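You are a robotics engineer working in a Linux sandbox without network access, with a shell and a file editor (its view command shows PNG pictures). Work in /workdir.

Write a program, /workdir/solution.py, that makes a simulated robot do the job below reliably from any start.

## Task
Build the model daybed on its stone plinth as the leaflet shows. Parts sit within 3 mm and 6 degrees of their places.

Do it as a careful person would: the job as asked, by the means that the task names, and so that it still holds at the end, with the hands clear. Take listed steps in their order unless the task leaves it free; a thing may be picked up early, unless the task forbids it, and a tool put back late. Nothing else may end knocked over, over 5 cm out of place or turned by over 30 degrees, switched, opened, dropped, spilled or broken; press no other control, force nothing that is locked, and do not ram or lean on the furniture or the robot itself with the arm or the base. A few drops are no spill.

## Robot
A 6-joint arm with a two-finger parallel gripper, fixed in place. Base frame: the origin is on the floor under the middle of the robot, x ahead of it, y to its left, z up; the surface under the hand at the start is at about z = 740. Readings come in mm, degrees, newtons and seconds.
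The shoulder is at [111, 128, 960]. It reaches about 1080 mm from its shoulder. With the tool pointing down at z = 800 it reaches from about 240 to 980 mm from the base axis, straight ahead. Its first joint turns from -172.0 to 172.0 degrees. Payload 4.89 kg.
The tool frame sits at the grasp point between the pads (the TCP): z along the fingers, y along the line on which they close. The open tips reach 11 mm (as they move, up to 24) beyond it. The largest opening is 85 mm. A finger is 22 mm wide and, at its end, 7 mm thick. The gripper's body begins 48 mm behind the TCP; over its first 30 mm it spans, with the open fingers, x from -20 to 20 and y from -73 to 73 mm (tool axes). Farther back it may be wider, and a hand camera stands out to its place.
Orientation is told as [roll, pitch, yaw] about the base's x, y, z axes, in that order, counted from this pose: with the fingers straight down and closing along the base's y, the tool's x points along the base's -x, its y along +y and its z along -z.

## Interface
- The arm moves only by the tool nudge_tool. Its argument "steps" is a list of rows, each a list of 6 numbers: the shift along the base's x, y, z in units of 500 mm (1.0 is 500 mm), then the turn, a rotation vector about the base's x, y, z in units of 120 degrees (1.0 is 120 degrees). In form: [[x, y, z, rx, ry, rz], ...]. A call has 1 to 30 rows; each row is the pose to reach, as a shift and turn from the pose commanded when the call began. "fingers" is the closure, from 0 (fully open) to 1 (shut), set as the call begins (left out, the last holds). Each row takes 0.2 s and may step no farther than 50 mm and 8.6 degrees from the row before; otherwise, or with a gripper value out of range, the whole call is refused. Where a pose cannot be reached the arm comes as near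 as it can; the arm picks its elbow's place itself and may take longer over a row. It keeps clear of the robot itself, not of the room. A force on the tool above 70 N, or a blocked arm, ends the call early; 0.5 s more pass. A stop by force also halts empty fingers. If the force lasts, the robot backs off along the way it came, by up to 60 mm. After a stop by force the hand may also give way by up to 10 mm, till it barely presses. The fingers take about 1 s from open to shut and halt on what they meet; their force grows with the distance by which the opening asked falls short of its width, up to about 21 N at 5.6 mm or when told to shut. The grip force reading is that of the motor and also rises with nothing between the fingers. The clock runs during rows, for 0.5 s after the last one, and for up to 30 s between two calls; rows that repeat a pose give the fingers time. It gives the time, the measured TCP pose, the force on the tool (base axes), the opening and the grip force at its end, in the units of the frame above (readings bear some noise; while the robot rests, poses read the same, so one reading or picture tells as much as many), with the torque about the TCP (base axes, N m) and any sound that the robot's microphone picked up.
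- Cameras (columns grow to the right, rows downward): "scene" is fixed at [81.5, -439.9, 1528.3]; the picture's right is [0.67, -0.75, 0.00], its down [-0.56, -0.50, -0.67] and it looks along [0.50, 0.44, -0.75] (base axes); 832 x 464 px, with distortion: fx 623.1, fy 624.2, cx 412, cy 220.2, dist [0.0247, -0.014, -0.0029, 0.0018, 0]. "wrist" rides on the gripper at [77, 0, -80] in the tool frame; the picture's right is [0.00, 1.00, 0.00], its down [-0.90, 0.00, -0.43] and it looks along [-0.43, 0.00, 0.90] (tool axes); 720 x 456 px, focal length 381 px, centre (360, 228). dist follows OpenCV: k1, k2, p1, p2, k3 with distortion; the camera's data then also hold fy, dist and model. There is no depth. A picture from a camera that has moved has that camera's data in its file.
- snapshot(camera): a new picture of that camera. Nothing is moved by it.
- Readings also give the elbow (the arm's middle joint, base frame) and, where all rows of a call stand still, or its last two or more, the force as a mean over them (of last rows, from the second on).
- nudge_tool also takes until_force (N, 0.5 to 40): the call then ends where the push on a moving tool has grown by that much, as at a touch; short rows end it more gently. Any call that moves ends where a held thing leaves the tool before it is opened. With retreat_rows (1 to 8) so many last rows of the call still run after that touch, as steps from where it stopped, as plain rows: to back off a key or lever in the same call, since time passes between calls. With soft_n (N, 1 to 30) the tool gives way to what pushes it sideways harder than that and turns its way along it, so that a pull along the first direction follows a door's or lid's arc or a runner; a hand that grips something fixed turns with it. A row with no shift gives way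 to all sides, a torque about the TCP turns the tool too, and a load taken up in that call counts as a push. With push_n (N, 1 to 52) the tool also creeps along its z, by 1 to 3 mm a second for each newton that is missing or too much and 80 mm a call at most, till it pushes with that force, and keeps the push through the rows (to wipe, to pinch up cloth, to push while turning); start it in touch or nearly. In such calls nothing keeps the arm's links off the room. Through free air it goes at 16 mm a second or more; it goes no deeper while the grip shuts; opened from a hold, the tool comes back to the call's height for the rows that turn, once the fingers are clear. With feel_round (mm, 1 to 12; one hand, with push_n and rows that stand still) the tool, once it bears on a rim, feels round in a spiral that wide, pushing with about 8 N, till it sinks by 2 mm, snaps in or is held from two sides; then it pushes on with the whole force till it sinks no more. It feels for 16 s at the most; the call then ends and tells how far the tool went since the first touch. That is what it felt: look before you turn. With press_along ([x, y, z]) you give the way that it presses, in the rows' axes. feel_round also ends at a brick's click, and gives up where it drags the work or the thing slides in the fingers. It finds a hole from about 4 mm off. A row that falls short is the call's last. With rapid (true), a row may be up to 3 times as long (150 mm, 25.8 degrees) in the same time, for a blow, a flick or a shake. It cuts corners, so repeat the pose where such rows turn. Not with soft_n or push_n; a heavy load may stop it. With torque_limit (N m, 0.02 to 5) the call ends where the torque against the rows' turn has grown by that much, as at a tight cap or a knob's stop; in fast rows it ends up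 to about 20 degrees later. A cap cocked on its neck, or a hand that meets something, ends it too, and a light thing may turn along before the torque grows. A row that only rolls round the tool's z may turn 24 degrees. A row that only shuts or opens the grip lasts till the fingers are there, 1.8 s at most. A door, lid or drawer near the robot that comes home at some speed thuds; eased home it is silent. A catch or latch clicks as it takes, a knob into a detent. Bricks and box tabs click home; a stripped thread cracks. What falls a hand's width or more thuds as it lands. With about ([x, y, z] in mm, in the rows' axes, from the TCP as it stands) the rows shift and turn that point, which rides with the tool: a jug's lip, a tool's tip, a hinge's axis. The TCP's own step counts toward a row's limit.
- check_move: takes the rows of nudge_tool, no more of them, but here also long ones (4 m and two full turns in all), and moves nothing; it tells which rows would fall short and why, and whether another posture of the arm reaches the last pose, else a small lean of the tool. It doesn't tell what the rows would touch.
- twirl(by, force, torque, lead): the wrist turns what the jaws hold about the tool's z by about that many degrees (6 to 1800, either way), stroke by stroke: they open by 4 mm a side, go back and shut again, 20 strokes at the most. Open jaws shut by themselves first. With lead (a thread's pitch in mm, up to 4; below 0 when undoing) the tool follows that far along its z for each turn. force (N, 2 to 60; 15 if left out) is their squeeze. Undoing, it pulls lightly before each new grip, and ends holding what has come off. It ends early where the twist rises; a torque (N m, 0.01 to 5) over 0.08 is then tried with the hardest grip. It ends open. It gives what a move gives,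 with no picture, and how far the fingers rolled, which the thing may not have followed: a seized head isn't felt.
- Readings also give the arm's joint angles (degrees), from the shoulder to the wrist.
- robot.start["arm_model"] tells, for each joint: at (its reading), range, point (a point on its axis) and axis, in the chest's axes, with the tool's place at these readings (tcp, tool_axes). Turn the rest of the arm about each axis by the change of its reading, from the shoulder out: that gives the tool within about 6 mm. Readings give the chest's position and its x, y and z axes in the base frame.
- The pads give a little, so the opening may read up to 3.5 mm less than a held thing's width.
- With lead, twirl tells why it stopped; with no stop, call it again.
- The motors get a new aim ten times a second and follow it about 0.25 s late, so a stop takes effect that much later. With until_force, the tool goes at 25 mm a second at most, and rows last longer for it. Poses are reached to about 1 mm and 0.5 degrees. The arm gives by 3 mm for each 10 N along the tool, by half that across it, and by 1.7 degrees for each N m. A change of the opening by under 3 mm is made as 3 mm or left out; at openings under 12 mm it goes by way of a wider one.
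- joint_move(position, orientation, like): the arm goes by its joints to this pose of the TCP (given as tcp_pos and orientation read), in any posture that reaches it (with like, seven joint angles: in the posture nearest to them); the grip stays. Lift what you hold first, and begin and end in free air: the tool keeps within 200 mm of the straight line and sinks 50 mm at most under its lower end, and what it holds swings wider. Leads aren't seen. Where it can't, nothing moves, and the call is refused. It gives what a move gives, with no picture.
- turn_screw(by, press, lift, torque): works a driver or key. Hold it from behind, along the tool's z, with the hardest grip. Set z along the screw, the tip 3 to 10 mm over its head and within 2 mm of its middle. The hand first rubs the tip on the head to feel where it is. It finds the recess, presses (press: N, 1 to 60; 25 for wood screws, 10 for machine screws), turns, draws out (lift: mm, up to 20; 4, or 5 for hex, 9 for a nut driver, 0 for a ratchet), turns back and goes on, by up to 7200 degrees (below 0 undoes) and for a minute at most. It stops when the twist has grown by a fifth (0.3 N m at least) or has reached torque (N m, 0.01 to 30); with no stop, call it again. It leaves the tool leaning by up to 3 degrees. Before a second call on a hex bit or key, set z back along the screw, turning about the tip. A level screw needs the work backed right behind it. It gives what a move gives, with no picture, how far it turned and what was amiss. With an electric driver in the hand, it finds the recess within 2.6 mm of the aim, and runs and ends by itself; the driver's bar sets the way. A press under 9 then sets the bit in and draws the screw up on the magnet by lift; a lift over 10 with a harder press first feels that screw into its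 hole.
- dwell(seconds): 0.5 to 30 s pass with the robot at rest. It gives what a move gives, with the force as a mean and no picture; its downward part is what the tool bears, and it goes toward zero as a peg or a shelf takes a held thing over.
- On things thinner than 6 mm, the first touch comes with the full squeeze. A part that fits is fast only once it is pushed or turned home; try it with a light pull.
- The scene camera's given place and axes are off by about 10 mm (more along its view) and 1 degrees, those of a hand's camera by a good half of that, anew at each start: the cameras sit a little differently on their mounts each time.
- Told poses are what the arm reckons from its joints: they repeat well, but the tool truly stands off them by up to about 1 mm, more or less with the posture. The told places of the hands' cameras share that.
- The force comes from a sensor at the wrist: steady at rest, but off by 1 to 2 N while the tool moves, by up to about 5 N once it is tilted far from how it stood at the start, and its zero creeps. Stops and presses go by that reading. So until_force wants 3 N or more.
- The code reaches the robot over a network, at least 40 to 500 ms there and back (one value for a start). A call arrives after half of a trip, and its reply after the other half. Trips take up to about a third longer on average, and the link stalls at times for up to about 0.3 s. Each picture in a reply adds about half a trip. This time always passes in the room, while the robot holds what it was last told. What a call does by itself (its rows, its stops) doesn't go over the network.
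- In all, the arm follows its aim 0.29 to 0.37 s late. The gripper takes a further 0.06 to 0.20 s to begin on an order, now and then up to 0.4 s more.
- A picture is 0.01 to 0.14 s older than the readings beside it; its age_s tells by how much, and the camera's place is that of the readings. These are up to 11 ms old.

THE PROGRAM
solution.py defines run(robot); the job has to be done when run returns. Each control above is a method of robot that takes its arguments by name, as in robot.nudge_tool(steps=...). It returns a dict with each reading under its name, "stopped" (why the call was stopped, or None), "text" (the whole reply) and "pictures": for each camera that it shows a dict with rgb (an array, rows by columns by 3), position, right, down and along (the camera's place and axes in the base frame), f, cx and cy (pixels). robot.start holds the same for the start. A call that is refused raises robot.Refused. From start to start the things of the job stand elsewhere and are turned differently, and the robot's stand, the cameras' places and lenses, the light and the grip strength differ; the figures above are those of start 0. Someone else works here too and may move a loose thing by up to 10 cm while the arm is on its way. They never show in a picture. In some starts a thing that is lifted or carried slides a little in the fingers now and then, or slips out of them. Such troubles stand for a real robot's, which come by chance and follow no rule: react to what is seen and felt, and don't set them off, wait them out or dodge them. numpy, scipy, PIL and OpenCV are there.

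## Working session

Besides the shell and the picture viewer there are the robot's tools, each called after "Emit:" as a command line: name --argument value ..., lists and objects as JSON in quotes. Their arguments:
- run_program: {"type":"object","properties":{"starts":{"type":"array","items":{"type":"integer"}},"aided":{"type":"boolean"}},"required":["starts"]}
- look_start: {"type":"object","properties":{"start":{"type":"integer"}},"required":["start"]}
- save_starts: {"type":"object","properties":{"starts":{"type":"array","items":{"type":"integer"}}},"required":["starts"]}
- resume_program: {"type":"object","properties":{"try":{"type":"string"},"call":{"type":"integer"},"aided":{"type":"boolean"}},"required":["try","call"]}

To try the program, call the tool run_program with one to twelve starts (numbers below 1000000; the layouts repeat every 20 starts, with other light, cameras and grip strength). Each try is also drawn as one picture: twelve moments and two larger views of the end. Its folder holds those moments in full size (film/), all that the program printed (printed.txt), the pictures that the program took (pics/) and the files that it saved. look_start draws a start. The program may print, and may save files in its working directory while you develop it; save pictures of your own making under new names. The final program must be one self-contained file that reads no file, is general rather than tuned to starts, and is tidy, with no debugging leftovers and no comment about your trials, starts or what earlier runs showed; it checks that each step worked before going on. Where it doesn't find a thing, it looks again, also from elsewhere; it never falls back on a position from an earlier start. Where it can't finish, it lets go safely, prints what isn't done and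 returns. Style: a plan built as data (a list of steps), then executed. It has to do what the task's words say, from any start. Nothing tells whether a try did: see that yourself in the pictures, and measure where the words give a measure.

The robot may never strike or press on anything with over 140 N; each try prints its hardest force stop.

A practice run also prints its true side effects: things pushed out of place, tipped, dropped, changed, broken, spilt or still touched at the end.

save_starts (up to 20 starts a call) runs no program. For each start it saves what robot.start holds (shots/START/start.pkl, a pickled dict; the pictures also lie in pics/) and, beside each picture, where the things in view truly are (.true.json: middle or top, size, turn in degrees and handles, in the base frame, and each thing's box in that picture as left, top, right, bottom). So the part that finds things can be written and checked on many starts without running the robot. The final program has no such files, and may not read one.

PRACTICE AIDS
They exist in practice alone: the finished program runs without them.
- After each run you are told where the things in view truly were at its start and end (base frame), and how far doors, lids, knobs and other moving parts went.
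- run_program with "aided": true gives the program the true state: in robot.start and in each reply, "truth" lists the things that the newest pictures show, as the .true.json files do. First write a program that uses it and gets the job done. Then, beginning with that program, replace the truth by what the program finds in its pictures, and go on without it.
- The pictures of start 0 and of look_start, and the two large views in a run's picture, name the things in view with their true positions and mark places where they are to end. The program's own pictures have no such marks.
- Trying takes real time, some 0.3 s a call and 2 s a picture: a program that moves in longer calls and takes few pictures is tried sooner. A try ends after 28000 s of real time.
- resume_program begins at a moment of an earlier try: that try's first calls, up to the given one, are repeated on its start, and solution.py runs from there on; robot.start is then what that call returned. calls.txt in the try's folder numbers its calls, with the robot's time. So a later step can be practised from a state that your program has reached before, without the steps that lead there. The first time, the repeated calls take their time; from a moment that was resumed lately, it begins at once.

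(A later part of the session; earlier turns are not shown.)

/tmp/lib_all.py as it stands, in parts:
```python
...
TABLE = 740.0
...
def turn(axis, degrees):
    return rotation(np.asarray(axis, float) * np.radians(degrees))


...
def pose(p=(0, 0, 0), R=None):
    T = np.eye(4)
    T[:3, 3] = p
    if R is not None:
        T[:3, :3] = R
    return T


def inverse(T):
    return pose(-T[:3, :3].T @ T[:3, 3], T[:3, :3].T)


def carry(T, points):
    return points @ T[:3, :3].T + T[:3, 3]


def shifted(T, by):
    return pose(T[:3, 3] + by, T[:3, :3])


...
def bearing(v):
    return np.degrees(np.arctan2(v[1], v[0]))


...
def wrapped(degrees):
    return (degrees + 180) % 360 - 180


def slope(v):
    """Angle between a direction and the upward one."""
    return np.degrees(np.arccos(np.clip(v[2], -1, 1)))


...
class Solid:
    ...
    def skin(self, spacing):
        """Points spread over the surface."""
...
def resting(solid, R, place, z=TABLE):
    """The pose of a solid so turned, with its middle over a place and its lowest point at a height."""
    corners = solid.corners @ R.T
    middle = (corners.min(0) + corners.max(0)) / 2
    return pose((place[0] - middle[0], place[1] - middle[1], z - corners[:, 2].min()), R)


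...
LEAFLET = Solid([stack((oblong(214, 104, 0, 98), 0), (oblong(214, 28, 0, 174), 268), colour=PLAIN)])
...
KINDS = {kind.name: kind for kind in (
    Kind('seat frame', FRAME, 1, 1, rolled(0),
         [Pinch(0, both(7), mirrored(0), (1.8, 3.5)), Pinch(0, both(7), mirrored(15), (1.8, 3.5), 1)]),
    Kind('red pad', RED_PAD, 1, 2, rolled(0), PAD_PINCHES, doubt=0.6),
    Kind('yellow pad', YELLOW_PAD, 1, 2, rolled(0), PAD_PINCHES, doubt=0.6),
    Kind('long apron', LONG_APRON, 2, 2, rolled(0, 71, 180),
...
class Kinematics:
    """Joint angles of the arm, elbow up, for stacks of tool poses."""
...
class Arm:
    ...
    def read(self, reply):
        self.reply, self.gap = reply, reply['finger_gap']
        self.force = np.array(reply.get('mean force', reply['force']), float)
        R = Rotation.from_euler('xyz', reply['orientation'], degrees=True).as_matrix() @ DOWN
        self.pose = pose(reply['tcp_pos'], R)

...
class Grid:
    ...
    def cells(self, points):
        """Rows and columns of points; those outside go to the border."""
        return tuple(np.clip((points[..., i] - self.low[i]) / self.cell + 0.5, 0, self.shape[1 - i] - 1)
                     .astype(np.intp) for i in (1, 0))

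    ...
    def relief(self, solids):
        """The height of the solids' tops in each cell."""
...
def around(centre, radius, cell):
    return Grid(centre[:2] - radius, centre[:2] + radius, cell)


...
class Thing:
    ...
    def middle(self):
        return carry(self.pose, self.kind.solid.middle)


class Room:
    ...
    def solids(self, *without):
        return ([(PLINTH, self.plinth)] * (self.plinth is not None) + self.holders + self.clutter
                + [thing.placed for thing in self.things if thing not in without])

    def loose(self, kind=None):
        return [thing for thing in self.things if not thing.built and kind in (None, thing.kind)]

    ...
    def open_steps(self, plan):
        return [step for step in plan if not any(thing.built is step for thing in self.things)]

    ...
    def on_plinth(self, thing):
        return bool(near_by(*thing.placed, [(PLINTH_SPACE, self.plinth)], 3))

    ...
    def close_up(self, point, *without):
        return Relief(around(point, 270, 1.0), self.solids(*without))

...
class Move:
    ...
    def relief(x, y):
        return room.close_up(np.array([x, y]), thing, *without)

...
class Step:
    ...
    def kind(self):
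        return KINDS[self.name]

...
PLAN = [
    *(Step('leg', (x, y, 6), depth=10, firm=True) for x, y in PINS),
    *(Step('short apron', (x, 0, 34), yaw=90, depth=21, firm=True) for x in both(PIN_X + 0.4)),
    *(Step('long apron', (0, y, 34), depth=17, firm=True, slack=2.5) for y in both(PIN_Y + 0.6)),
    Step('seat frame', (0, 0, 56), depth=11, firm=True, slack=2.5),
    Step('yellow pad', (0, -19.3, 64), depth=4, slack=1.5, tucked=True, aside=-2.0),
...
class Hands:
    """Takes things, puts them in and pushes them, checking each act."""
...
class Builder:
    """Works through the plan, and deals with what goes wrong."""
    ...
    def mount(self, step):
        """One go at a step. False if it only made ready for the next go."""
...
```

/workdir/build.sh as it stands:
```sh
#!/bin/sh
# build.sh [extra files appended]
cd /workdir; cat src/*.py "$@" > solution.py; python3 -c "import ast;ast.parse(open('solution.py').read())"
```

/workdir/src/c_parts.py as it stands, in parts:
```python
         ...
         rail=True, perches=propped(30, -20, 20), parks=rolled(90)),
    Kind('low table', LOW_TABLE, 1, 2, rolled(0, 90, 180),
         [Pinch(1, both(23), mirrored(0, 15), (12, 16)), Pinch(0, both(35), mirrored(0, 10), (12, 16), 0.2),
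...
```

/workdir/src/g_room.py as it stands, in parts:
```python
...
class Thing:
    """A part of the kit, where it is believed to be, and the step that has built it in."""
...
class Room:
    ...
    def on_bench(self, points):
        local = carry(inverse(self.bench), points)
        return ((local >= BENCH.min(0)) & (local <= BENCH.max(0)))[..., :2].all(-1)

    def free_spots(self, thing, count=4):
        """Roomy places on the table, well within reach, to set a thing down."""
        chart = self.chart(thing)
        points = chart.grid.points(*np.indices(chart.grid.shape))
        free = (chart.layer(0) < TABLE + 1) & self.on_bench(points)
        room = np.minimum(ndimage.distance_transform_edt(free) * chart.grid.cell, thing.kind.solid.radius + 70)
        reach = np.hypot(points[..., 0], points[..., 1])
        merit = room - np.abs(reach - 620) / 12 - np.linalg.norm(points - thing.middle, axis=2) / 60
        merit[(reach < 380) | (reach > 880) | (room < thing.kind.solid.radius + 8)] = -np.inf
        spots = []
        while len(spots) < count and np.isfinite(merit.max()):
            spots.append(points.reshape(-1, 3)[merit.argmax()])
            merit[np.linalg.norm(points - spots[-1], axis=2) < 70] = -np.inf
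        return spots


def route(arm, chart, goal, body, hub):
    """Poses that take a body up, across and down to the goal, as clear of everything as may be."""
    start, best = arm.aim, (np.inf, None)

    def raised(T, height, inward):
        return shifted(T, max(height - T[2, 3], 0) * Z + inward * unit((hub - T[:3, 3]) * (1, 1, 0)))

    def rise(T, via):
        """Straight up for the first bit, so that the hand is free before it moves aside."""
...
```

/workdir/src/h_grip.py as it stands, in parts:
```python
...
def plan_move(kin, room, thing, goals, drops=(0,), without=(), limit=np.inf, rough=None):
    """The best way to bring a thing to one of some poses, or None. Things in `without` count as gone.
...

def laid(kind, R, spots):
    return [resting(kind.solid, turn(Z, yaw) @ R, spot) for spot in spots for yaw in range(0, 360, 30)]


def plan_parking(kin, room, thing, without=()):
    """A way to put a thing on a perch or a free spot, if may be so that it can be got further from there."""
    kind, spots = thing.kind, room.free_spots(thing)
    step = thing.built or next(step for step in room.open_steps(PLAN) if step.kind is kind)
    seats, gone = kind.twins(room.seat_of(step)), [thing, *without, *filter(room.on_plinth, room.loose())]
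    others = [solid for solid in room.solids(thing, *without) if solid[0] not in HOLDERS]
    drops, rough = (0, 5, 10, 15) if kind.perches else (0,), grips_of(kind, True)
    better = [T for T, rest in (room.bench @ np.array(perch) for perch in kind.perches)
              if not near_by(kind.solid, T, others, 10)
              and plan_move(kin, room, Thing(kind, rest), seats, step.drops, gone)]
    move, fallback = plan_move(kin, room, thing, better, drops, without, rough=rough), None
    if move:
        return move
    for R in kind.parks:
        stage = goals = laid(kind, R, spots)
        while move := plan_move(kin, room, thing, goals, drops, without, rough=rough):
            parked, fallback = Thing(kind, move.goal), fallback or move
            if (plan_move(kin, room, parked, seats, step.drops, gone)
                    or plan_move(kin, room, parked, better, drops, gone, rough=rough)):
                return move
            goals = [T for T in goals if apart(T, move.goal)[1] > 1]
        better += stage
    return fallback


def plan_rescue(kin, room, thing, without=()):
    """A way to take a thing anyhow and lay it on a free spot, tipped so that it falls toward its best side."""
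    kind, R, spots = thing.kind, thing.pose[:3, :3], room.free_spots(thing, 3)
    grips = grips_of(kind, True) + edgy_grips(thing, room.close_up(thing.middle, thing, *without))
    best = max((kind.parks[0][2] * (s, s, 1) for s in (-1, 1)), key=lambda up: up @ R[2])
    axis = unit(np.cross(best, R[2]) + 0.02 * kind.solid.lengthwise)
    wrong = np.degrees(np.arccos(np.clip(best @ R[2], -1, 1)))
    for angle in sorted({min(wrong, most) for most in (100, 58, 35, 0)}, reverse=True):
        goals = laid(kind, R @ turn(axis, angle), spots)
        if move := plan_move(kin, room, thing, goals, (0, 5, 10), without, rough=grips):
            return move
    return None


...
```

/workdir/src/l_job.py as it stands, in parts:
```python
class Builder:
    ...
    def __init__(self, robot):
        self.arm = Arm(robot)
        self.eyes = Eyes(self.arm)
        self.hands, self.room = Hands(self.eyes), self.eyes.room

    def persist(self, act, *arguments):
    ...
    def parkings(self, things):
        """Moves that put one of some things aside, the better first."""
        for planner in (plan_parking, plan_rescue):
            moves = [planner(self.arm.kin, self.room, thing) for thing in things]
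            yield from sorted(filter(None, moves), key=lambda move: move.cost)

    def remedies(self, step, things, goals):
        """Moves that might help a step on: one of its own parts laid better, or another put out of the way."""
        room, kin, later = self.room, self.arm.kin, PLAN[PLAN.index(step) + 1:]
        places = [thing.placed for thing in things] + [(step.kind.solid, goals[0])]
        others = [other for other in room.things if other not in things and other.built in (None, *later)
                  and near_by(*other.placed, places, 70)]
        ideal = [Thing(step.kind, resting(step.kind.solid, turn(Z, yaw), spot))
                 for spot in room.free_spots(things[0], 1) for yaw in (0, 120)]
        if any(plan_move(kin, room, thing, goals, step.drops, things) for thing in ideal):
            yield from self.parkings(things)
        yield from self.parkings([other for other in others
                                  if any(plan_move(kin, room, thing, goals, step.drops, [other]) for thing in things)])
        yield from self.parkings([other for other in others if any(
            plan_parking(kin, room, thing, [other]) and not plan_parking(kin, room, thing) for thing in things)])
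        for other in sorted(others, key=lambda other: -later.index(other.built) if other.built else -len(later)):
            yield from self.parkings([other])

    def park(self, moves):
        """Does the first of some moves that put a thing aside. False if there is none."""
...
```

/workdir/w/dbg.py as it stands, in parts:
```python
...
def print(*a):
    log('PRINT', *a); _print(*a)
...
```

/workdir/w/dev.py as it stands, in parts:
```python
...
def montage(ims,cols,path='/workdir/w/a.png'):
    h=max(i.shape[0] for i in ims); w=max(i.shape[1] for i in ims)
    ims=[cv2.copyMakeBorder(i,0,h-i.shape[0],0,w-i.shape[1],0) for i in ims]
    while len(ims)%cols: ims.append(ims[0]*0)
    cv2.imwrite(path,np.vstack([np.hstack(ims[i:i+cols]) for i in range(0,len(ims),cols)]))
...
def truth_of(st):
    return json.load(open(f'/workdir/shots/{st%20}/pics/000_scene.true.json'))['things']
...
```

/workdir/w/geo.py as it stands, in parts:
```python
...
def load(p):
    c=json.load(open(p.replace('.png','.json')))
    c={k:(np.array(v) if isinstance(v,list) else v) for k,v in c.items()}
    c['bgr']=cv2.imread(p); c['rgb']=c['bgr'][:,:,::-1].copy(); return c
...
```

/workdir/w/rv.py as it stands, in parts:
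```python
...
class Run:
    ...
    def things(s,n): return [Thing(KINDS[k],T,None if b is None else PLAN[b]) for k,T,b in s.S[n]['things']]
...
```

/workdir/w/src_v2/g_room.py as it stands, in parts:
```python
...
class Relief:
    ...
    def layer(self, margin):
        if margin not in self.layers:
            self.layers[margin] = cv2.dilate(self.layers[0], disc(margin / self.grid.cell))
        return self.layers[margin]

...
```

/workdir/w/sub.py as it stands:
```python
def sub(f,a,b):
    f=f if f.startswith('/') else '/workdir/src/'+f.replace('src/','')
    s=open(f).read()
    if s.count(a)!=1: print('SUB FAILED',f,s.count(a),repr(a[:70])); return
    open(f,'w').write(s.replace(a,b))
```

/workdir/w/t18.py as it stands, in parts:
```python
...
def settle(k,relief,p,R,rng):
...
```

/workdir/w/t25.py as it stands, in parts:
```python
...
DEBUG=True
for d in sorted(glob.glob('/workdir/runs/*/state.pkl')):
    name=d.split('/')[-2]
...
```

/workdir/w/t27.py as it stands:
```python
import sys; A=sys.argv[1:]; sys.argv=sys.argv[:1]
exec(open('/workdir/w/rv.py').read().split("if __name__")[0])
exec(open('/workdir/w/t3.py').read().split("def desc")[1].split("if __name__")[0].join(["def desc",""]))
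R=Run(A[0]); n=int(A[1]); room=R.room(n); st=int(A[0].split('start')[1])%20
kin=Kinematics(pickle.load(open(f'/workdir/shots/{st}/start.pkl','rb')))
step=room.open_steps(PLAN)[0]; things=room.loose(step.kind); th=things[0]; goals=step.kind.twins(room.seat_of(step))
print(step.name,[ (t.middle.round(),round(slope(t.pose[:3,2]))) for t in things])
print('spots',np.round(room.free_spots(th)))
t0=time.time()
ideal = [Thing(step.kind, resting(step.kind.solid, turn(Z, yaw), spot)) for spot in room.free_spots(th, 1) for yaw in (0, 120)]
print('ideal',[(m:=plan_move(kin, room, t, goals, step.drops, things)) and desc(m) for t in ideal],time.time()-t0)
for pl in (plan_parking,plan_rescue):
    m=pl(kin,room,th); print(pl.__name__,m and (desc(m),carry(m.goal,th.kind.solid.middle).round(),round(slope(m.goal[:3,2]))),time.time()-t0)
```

View /workdir/w/a.png

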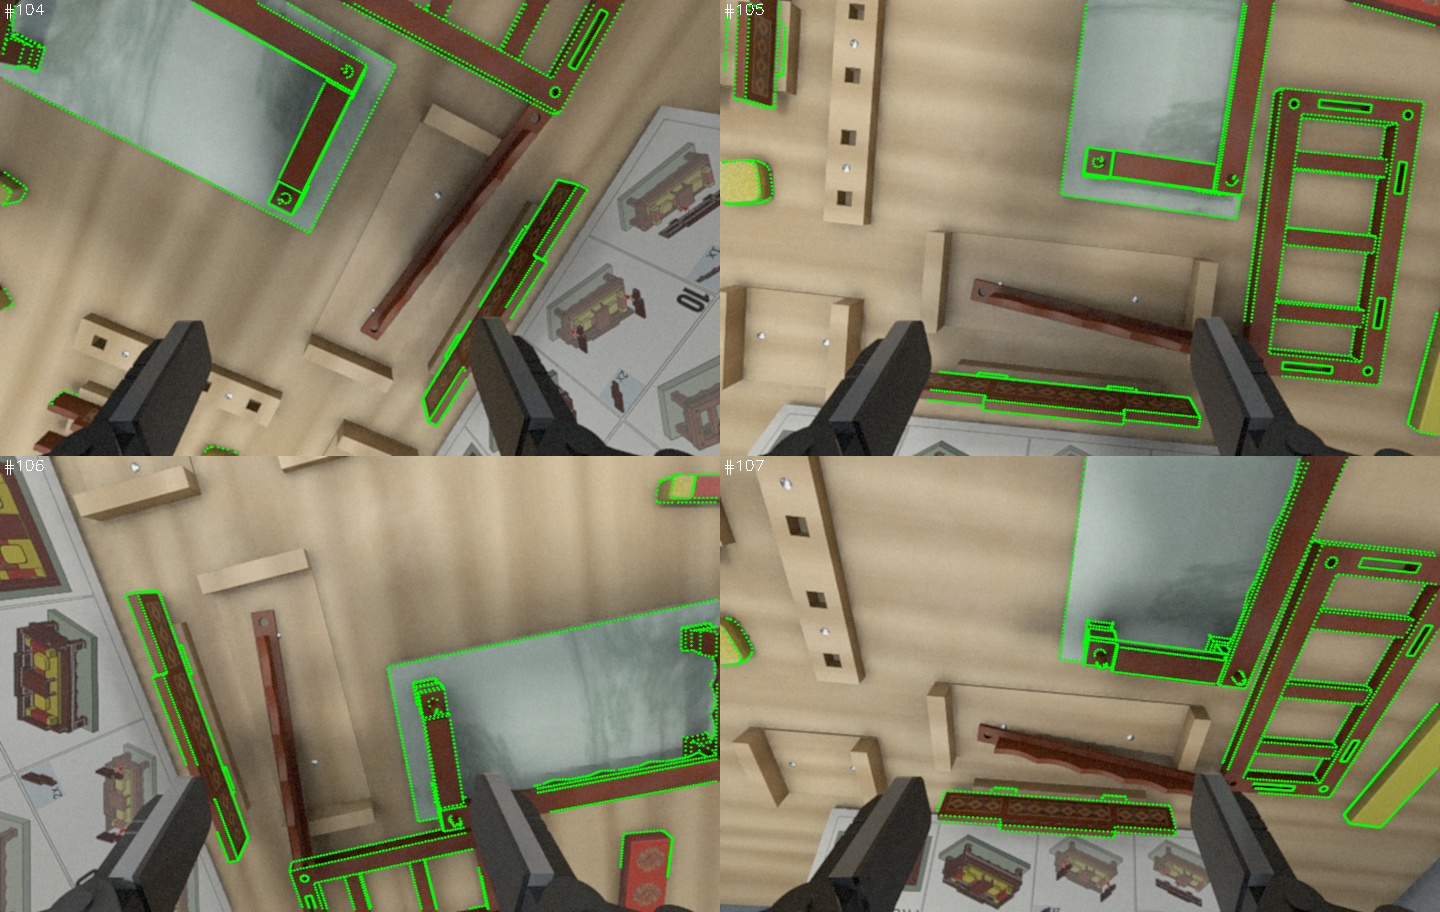

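```bash
cd /workdir && python3 - <<'E'
import sys,re; sys.path.insert(0,'/workdir/w')
from sub import sub
s=open('src/g_room.py').read()
a=s.index('    def free_spots'); b=s.index('def route')
s=s[:a]+'''    def free_places(self, thing, R, count=4):
        """Poses of a thing so turned, in each heading that fits, on a few roomy spots of the table within reach."""
        solid, chart = thing.kind.solid, self.chart(thing)
        points = chart.grid.points(*np.indices(chart.grid.shape))
        clearance = ndimage.distance_transform_edt((chart.layer(0) < TABLE + 1) & self.on_bench(points))
        spots = points[::3, ::3][clearance[::3, ::3] > 5]
        reach = np.hypot(spots[:, 0], spots[:, 1])
        poses = [resting(solid, turn(Z, yaw) @ R, (0, 0)) for yaw in range(0, 360, 30)]
        room = np.array([clearance[chart.grid.cells(spots[:, None] + carry(T, solid.skin(20.0)))].min(1)
                         for T in poses]) * chart.grid.cell
        merit = room.clip(0, 70).mean(0) - np.abs(reach - 620) / 12 - np.linalg.norm(spots - thing.middle, axis=1) / 60
        merit[(reach < 380) | (reach > 880) | (room.max(0) < 20)] = -np.inf
        places = []
        for _ in range(count):
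            if np.isfinite(merit).any():
                best = merit.argmax()
                places += [shifted(T, spots[best] * (1, 1, 0)) for T, gap in zip(poses, room[:, best]) if gap > 12]
                merit[np.linalg.norm(spots - spots[best], axis=1) < 70] = -np.inf
        return places


'''+s[b:]
open('src/g_room.py','w').write(s)
sub('h_grip.py','''def laid(kind, R, spots):
    return [resting(kind.solid, turn(Z, yaw) @ R, spot) for spot in spots for yaw in range(0, 360, 30)]


''','')
sub('h_grip.py','''    kind, spots = thing.kind, room.free_spots(thing)
    step =''','''    kind = thing.kind
    step =''')
sub('h_grip.py','stage = goals = laid(kind, R, spots)','stage = goals = room.free_places(thing, R)')
sub('h_grip.py','''    kind, R, spots = thing.kind, thing.pose[:3, :3], room.free_spots(thing, 3)
''','''    kind, R = thing.kind, thing.pose[:3, :3]
''')
sub('h_grip.py','goals = laid(kind, R @ turn(axis, angle), spots)','goals = room.free_places(thing, R @ turn(axis, angle), 3)')
sub('l_job.py','''        ideal = [Thing(step.kind, resting(step.kind.solid, turn(Z, yaw), spot))
                 for spot in room.free_spots(things[0], 1) for yaw in (0, 120)]
        if any(plan_move(kin, room, thing, goals, step.drops, things) for thing in ideal):
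''','''        ideal = [Thing(step.kind, T) for T in room.free_places(things[0], np.eye(3), 2)[::5]]
        if any(plan_move(kin, room, thing, goals, step.drops, things) for thing in ideal):
''')
sub('l_job.py','''            yield from self.parkings([other])

    def park''','''            if (step, other) not in self.cleared:
                self.cleared.add((step, other))
                yield from self.parkings([other])

    def park''')
sub('l_job.py','''        self.hands, self.room = Hands(self.eyes), self.eyes.room
''','''        self.hands, self.room, self.cleared = Hands(self.eyes), self.eyes.room, set()
''')
E
grep -n "free_spots\|laid(" src/*.py w/t2[2-7].py; cat w/t23.py; cat w/dev.py | head -20
```

```text
w/t27.py:8:print('spots',np.round(room.free_spots(th)))
w/t27.py:10:ideal = [Thing(step.kind, resting(step.kind.solid, turn(Z, yaw), spot)) for spot in room.free_spots(th, 1) for yaw in (0, 120)]
# t23.py MODE layouts N kinds...: drop near the start / on the way / on the model; is there a chain of plans?
exec(open("/workdir/w/t18.py").read().split("\nif __name__")[0])
def chain(b,step,th):
    room,kin,k=b.room,b.arm.kin,th.kind; out=''
    for i in range(5):
        c,m=what(b,step,th)
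        if c in 'M-H': return out+c
        out+='e' if m.grip.edgy else 'p'
        th.pose=m.goal
        for T,rest in (room.bench@np.array(p) for p in k.perches):
            if np.allclose(T,m.goal): th.pose=rest; break
        else:
            if m.grip.edgy or not any(np.allclose(m.goal[2,:3],R[2],atol=1e-3) for R in k.parks): th.pose=settle(k,room.close_up(th.middle,th),th.middle,m.goal[:3,:3],rng)
    return out+'-'
mode=sys.argv[1]; N=int(sys.argv[3])
for st in map(int,sys.argv[2].split(',')):
  for name in sys.argv[4:]:
    rng=np.random.default_rng(5+st); out=[]; t0=time.time()
    src=[t for t in room_of(st)[0].things if t.kind.name==name]
    if not src: continue
    for i in range(N):
        room,kin,k,step,b=scene(st,name); s=src[i%len(src)]
        if mode=='lift': p=s.middle+rng.normal(size=3)*18; yaw=bearing(s.pose[:3,0])+rng.normal()*10
        elif mode=='way': t=rng.uniform(0.1,0.7); p=s.middle*(1-t)+t*room.plinth[:3,3]+rng.normal(size=3)*25; yaw=rng.uniform(0,360)
        else: p=carry(room.plinth,np.array([rng.uniform(-110,110),rng.uniform(-55,55),0])); yaw=rng.uniform(0,360)
        R=turn(Z,yaw)@turn(Y if name=='leg' else X,rng.normal()*(60 if k.rail or 'apron' in name or name=='leg' else 15))
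        th=Thing(k,settle(k,room.close_up(p),p,R,rng)); room.things.append(th); P=th.pose
        c=chain(b,step,th); out.append(c)
        if c[-1]=='-':
            F=room.plinth if mode=='model' else room.bench; L=inverse(F)@P
            print('   ',c,carry(L,k.solid.middle).round(),'yaw',round(bearing(L[:3,0])),'up',P[2,:3].round(2))
    print(st,name,' '.join(out),round(time.time()-t0),'s',flush=True)
import glob,os,pickle,sys,json,time
_here=os.path.dirname(os.path.abspath(__file__)) if '__file__' in globals() else '/workdir/w'
_src=''.join(open(f).read() for f in sorted(glob.glob('/workdir/src/*.py')))
open('/tmp/lib_all.py','w').write(_src)
exec(compile(_src,'/tmp/lib_all.py','exec'),globals())
np.set_printoptions(precision=2,suppress=True,linewidth=160)
def gam(im,g=0.7): return (255*(np.clip(im,0,255)/255.)**g).astype(np.uint8)
def montage(ims,cols,path='/workdir/w/a.png'):
    h=max(i.shape[0] for i in ims); w=max(i.shape[1] for i in ims)
    ims=[cv2.copyMakeBorder(i,0,h-i.shape[0],0,w-i.shape[1],0) for i in ims]
    while len(ims)%cols: ims.append(ims[0]*0)
    cv2.imwrite(path,np.vstack([np.hstack(ims[i:i+cols]) for i in range(0,len(ims),cols)]))
def overlay(view,items,size=480,pad=12,draw=True):
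    """items: list of (solid,T); crop round the first"""
    s,T=items[0]
    uv,_=view.project(carry(T,s.corners)); lo=uv.min(0)-pad; hi=uv.max(0)+pad
    lo=np.maximum(lo,0); hi=np.minimum(hi,view.size)
    if (hi<=lo+4).any(): return np.zeros((size,size,3),np.uint8)
    k=size/max(hi-lo)
    M=np.array([[k,0,-lo[0]*k],[0,k,-lo[1]*k]])
```

```bash
cd /workdir && cat w/t18.py | head -60; sed -i 's/^print(.spots.*$//; s/^ideal = .*/ideal = [Thing(step.kind, T) for T in room.free_places(th, np.eye(3), 2)[::5]]/' w/t27.py; python3 w/t27.py 027_start50 108
```

```text
# t18.py layout N kinds...: drop on the model, is there a plan?
exec(open('/workdir/w/t3.py').read().split("if __name__")[0])
log=lambda *a:None
def settle(k,relief,p,R,rng):
    skin=k.solid.skin(2.0); com=skin.mean(0); skin=skin-com
    def h(R,p): 
        P=skin@R.T+p; return -relief.over(P,0).min()
    p=np.array([p[0],p[1],0.]); best=h(R,p)
    for i in range(500):
        s=6*(1-i/520); v=rng.normal(size=3)*np.radians(s)*(1,1,0.1); R2=rotation(v)@R; p2=p+np.r_[np.cross(v,Z)[:2]*8,0]+np.r_[rng.normal(size=2)*0.3,0]
        z=h(R2,p2)
        if z<best: best,R,p=z,R2,p2
    return pose(p+best*Z-R@com,R)
def scene(st,name):
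    room,kin=room_of(st); k=KINDS[name]; step=[s for s in PLAN if s.name==name][-1]
    if room.plinth[:3,1]@room.bench[:3,1]<0: room.plinth=room.plinth@pose(R=turn(Z,180))
    later=[s.kind for s in PLAN[PLAN.index(step)+1:]]
    room.things=[t for t in room.things if t.kind in later and t.kind is not k]+[Thing(s.kind,room.plinth@s.seat,s) for s in PLAN[:PLAN.index(step)]]
    b=Builder.__new__(Builder); b.room=room; b.arm=type('A',(),{'kin':kin})
    return room,kin,k,step,b
def what(b,step,th):
    room,kin=b.room,b.arm.kin; goals=step.kind.twins(room.seat_of(step))
    m=plan_move(kin,room,th,goals,step.drops)
    if m: return 'M',m
    for m in b.remedies(step,[th],goals): return ('P' if m.thing is th else 'H'),m
    return '-',None
if __name__=='__main__':
  st,N=int(sys.argv[1]),int(sys.argv[2])
  for name in sys.argv[3:]:
    rng=np.random.default_rng(5); room,kin,k,step,b=scene(st,name); relief=room.close_up(room.plinth[:3,3]); out=[]; t0=time.time()
    for i in range(N):
        p=carry(room.plinth,np.array([rng.uniform(-110,110),rng.uniform(-55,55),0]))
        R=turn(Z,rng.uniform(0,360))@turn(Y if name=='leg' else X,rng.normal()*(45 if k.rail or 'apron' in name or name=='leg' else 20))
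        th=Thing(k,settle(k,relief,p,R,rng)); room.things.append(th)
        c,m=what(b,step,th); L=carry(inverse(room.plinth),th.middle)
        out.append(c)
        if c in '-H': print('   ',c,L.round(),'yaw',round(bearing((inverse(room.plinth)@th.pose)[:3,0])),'up',th.pose[2,:3].round(2), m.thing.kind.name if m else '')
        room.things.remove(th)
    print(name,''.join(out),round(time.time()-t0),'s',flush=True)
long apron [(array([743., 115., 766.]), 174)]
ideal ['0.5 w18 tip[-40, 0, 15] tilt 0/0 gaps 36/30 drop 0.0', '0.5 w18 tip[40, 0, 15] tilt 0/0 gaps 36/30 drop 0.0', '0.5 w18 tip[40, 0, 11] tilt 0/0 gaps 36/30 drop 0.0'] 1.8504338264465332
plan_parking ('8.1 w6 tip[-19, 0, 8] tilt 4/61 gaps 24/18 drop 5', array([ 348., -409.,  753.]), 119) 9.053182125091553
plan_rescue ('4.5 w19 tip[-5, 2, 24] tilt 20/38 gaps 37/31 drop 0', array([ 344., -398.,  763.]), 121) 14.498415231704712
```

```bash
cd /workdir && cat > w/mc.py <<'E'
# mc.py seed minutes [kinds]: drops with perfect eyes and hands through the real Builder.mount
import sys; A=sys.argv[1:]; sys.argv=sys.argv[:1]
exec(open('/workdir/w/rv.py').read().split("if __name__")[0])
exec("def settle"+open('/workdir/w/t18.py').read().split("def settle")[1].split("def scene")[0])
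from types import SimpleNamespace as NS
log=lambda *a:None; describe=lambda m:''
_print=print
def rooms():
    out={}
    for d in sorted(glob.glob('/workdir/runs/*/state.pkl')):
        name=d.split('/')[-2]
        if int(name[:3])<20: continue
        R=Run(name); ns=[n for n in R.S if len(R.S[n]['things'])==20 and R.S[n]['bench'] is not None and all(b is None for _,_,b in R.S[n]['things'])]
        if ns: out[int(name.split('start')[1])%20]=(R,ns[0])
    return out
class MH:
    def __init__(s,b,rng): s.b,s.rng,s.move,s.trace=b,rng,None,[]
    def take(s,m): s.m=m; m.thing.built=None
    def put_in(s,step): s.m.thing.pose,s.m.thing.built=s.m.goal,step; s.trace.append('M%.0f'%s.m.cost)
    def shove(s,th,a,b,there): th.pose=there; s.trace.append('shove')
    def set_down(s,goal,gap):
        m,room=s.m,s.b.room; th=m.thing; k=th.kind; th.pose=m.goal; tag='e' if m.grip.edgy else 'p'
        for T,rest in (room.bench@np.array(p) for p in k.perches):
            if np.allclose(T,m.goal): th.pose=rest; tag='L'; break
        else:
            if k.name=='long apron' and abs(slope(m.goal[:3,2])-119)<3: th.pose=resting(k.solid,turn(Z,bearing(m.goal[:3,0]))@turn(X,71*np.sign(m.goal[2,1])),th.middle)
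            elif m.grip.edgy or not any(np.allclose(m.goal[2,:3],R[2],atol=1e-3) for R in k.parks): th.pose=settle(k,room.close_up(th.middle,th),th.middle,m.goal[:3,:3],s.rng)
        s.trace.append(f'{tag}:{k.name.split()[0][:5]}{slope(th.pose[:3,2]):.0f}')
def case(RS,seed,names):
    rng=np.random.default_rng(seed); L=list(RS)[rng.integers(len(RS))]; R,n=RS[L]; room=R.room(n)
    room.clutter[2]=(LEAFLET,room.bench@pose((0,40,0)))
    tr=truth_of(L)[0]
    if abs(wrapped(bearing(room.plinth[:3,0])-tr['yaw']))>90: room.plinth=room.plinth@pose(R=turn(Z,180))
    kin=Kinematics(pickle.load(open(f'/workdir/shots/{L}/start.pkl','rb')))
    steps=[s for s in PLAN if not names or s.name in names]; step=steps[rng.integers(len(steps))]; k=step.kind
    for s in PLAN[:PLAN.index(step)]:
        ts=room.loose(s.kind); t=ts[rng.integers(len(ts))]; t.pose,t.built=room.plinth@s.seat,s
    ts=room.loose(k); th=ts[rng.integers(len(ts))]; mode=rng.choice(['lift','lift','way','way','model'])
    goal=(room.plinth@step.seat)[:3,3]
    if mode=='lift': p=th.middle+rng.normal(size=3)*18; yaw=bearing(th.pose[:3,0])+rng.normal()*12
    elif mode=='way': t=rng.uniform(0.1,0.9); p=th.middle*(1-t)+t*goal+rng.normal(size=3)*25; yaw=rng.uniform(0,360)
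    else: p=goal+rng.normal(size=3)*20; yaw=bearing((room.plinth@step.seat)[:3,0])+rng.normal()*20
    sd=80 if k.rail or 'apron' in k.name or k.name in('leg','low table') else 12
    Rr=turn(Z,yaw)@turn(Y if k.name=='leg' else X,rng.normal()*sd)
    th.pose=settle(k,room.close_up(p,th),p,Rr,rng)
    b=Builder.__new__(Builder); b.room,b.cleared=room,set(); b.arm=NS(kin=kin,robot=NS(Refused=KeyboardInterrupt))
    b.eyes=NS(hunt=lambda k:None,look_again=lambda *a:None); b.hands=MH(b,rng); b.inspect=lambda t:None
    return L,mode,step,th,b
if __name__=='__main__':
    RS=rooms(); t00=time.time(); seed=int(A[0])
    while time.time()-t00<60*float(A[1]):
        seed+=1; L,mode,step,th,b=case(RS,seed,A[2:]); room=b.room; P=th.pose; t0=time.time(); ok=False
        F=room.plinth if room.on_plinth(th) else room.bench; loc=inverse(F)@P; where='plinth' if F is room.plinth else 'bench'
        try:
            for i in range(14):
                todo=[s for s in room.open_steps(PLAN) if s.kind is step.kind]
                if not todo: ok=True; break
                b.mount(todo[0])
        except Trouble as e: b.hands.trace.append('TROUBLE')
        print('ok  ' if ok else 'FAIL',seed,'L',L,step.name,mode,where,carry(loc,th.kind.solid.middle).round(),'yaw',round(bearing(loc[:3,0])),'up',P[2,:3].round(1),' '.join(b.hands.trace),'%.0fs'%(time.time()-t0),flush=True)
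E
export OMP_NUM_THREADS=1 OPENBLAS_NUM_THREADS=1
(python3 w/mc.py 0 8 > w/mc0.txt 2>&1 &) ; sleep 2; python3 w/mc.py 10000 8 > w/mc1.txt 2>&1; sleep 20; cat w/mc0.txt w/mc1.txt | cut -c1-4 | sort | uniq -c; grep -hv '^ok' w/mc0.txt w/mc1.txt | sed 's/  */ /g' | cut -c1-230
```

```text
      8     
      8   Fi
      2 Trac
      2 Valu
Traceback (most recent call last):
 File "/workdir/w/mc.py", line 52, in <module>
 seed+=1; L,mode,step,th,b=case(RS,seed,A[2:]); room=b.room; P=th.pose; t0=time.time(); ok=False
 ~~~~^^^^^^^^^^^^^^^
 File "/workdir/w/mc.py", line 30, in case
 rng=np.random.default_rng(seed); L=list(RS)[rng.integers(len(RS))]; R,n=RS[L]; room=R.room(n)
 ~~~~~~~~~~~~^^^^^^^^^
 File "numpy/random/_generator.pyx", line 677, in numpy.random._generator.Generator.integers
 File "numpy/random/_bounded_integers.pyx", line 1334, in numpy.random._bounded_integers._rand_int64
ValueError: high <= 0
Traceback (most recent call last):
 File "/workdir/w/mc.py", line 52, in <module>
 seed+=1; L,mode,step,th,b=case(RS,seed,A[2:]); room=b.room; P=th.pose; t0=time.time(); ok=False
 ~~~~^^^^^^^^^^^^^^^
 File "/workdir/w/mc.py", line 30, in case
 rng=np.random.default_rng(seed); L=list(RS)[rng.integers(len(RS))]; R,n=RS[L]; room=R.room(n)
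 ~~~~~~~~~~~~^^^^^^^^^
 File "numpy/random/_generator.pyx", line 677, in numpy.random._generator.Generator.integers
 File "numpy/random/_bounded_integers.pyx", line 1334, in numpy.random._bounded_integers._rand_int64
ValueError: high <= 0
```

```bash
cd /workdir && sed -i "s/len(R.S\[n\]\['things'\])==20/len(R.S[n]['things'])==len(PLAN)/" w/mc.py && python3 -c "
exec(open('/workdir/w/dev.py').read()); print(len(PLAN), sum(k.count for k in KINDS.values()))"
export OMP_NUM_THREADS=1 OPENBLAS_NUM_THREADS=1
(python3 w/mc.py 0 8 > w/mc0.txt 2>&1 &) ; sleep 2; python3 w/mc.py 10000 8 > w/mc1.txt 2>&1; sleep 20; cat w/mc0.txt w/mc1.txt | cut -c1-4 | sort | uniq -c; grep -hv '^ok' w/mc0.txt w/mc1.txt | sed 's/  */ /g' | cut -c1-230
```

```text
19 19
      5 FAIL
    470 ok  
FAIL 95 L 9 red pad lift bench [-438. -192. 6.] yaw 92 up [0. 0. 1.] TROUBLE 1s
FAIL 99 L 7 yellow pad model plinth [ -0. -79. 19.] yaw -2 up [-0. 0.9 0.4] TROUBLE 4s
FAIL 121 L 12 bolster way bench [ 153. -240. 7.] yaw 100 up [0. 0. 1.] TROUBLE 4s
FAIL 179 L 7 armrest way plinth [145. -7. 12.] yaw -84 up [ 0. -0.9 -0.5] TROUBLE 4s
FAIL 10163 L 8 red pad lift bench [-442. -192. 6.] yaw -94 up [ 0. -0. 1.] TROUBLE 1s
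```

```bash
cd /workdir && cat > w/mcv.py <<'E'
exec(open('/workdir/w/mc.py').read().split("\nif __name__")[0])
RS=rooms(); ims=[]
for seed in [a for a in A if a.isdigit()]:
    L,mode,step,th,b=case(RS,int(seed),[a for a in A if not a.isdigit()]); room=b.room
    g=around(th.middle,170,0.8); h=g.relief(room.solids(th)); m=g.relief([th.placed])
    im=cv2.applyColorMap(np.uint8(np.clip((h-TABLE)*2.2,0,255)),cv2.COLORMAP_VIRIDIS); im[m>TABLE+0.5]=np.c_[np.zeros((m>TABLE+.5).sum()),np.clip((m[m>TABLE+.5]-TABLE)*3,0,255),np.full((m>TABLE+.5).sum(),255)]
    im=im[::-1].copy(); cv2.putText(im,f'{seed} {step.name} {th.middle.round()}',(3,14),0,.45,(255,255,255)); ims.append(im)
montage(ims,3)
E
python3 w/mcv.py 95 99 121 179 10163
```

```text
(no output)
```

View /workdir/w/a.png

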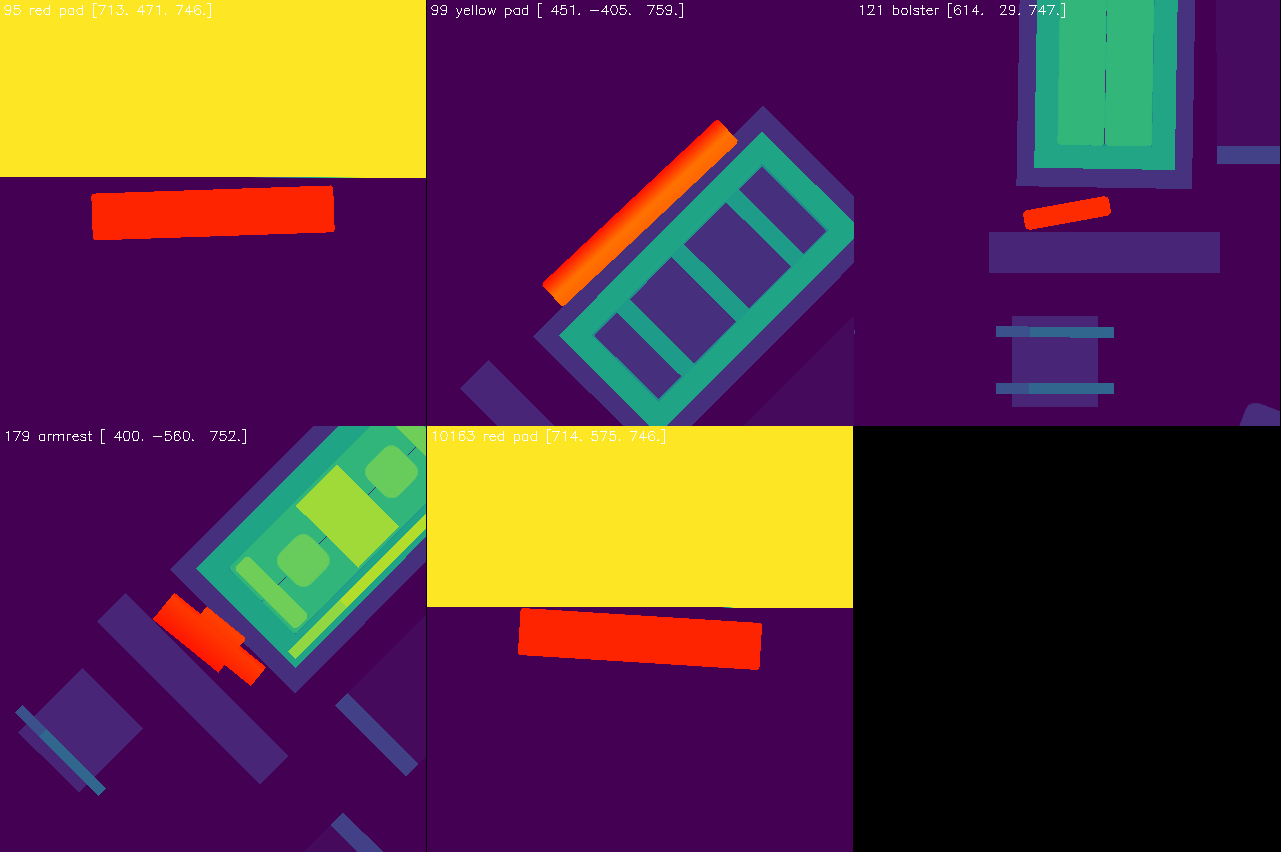

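```bash
cd /workdir && ./build.sh w/dbg.py
```

```text
(no output)
```

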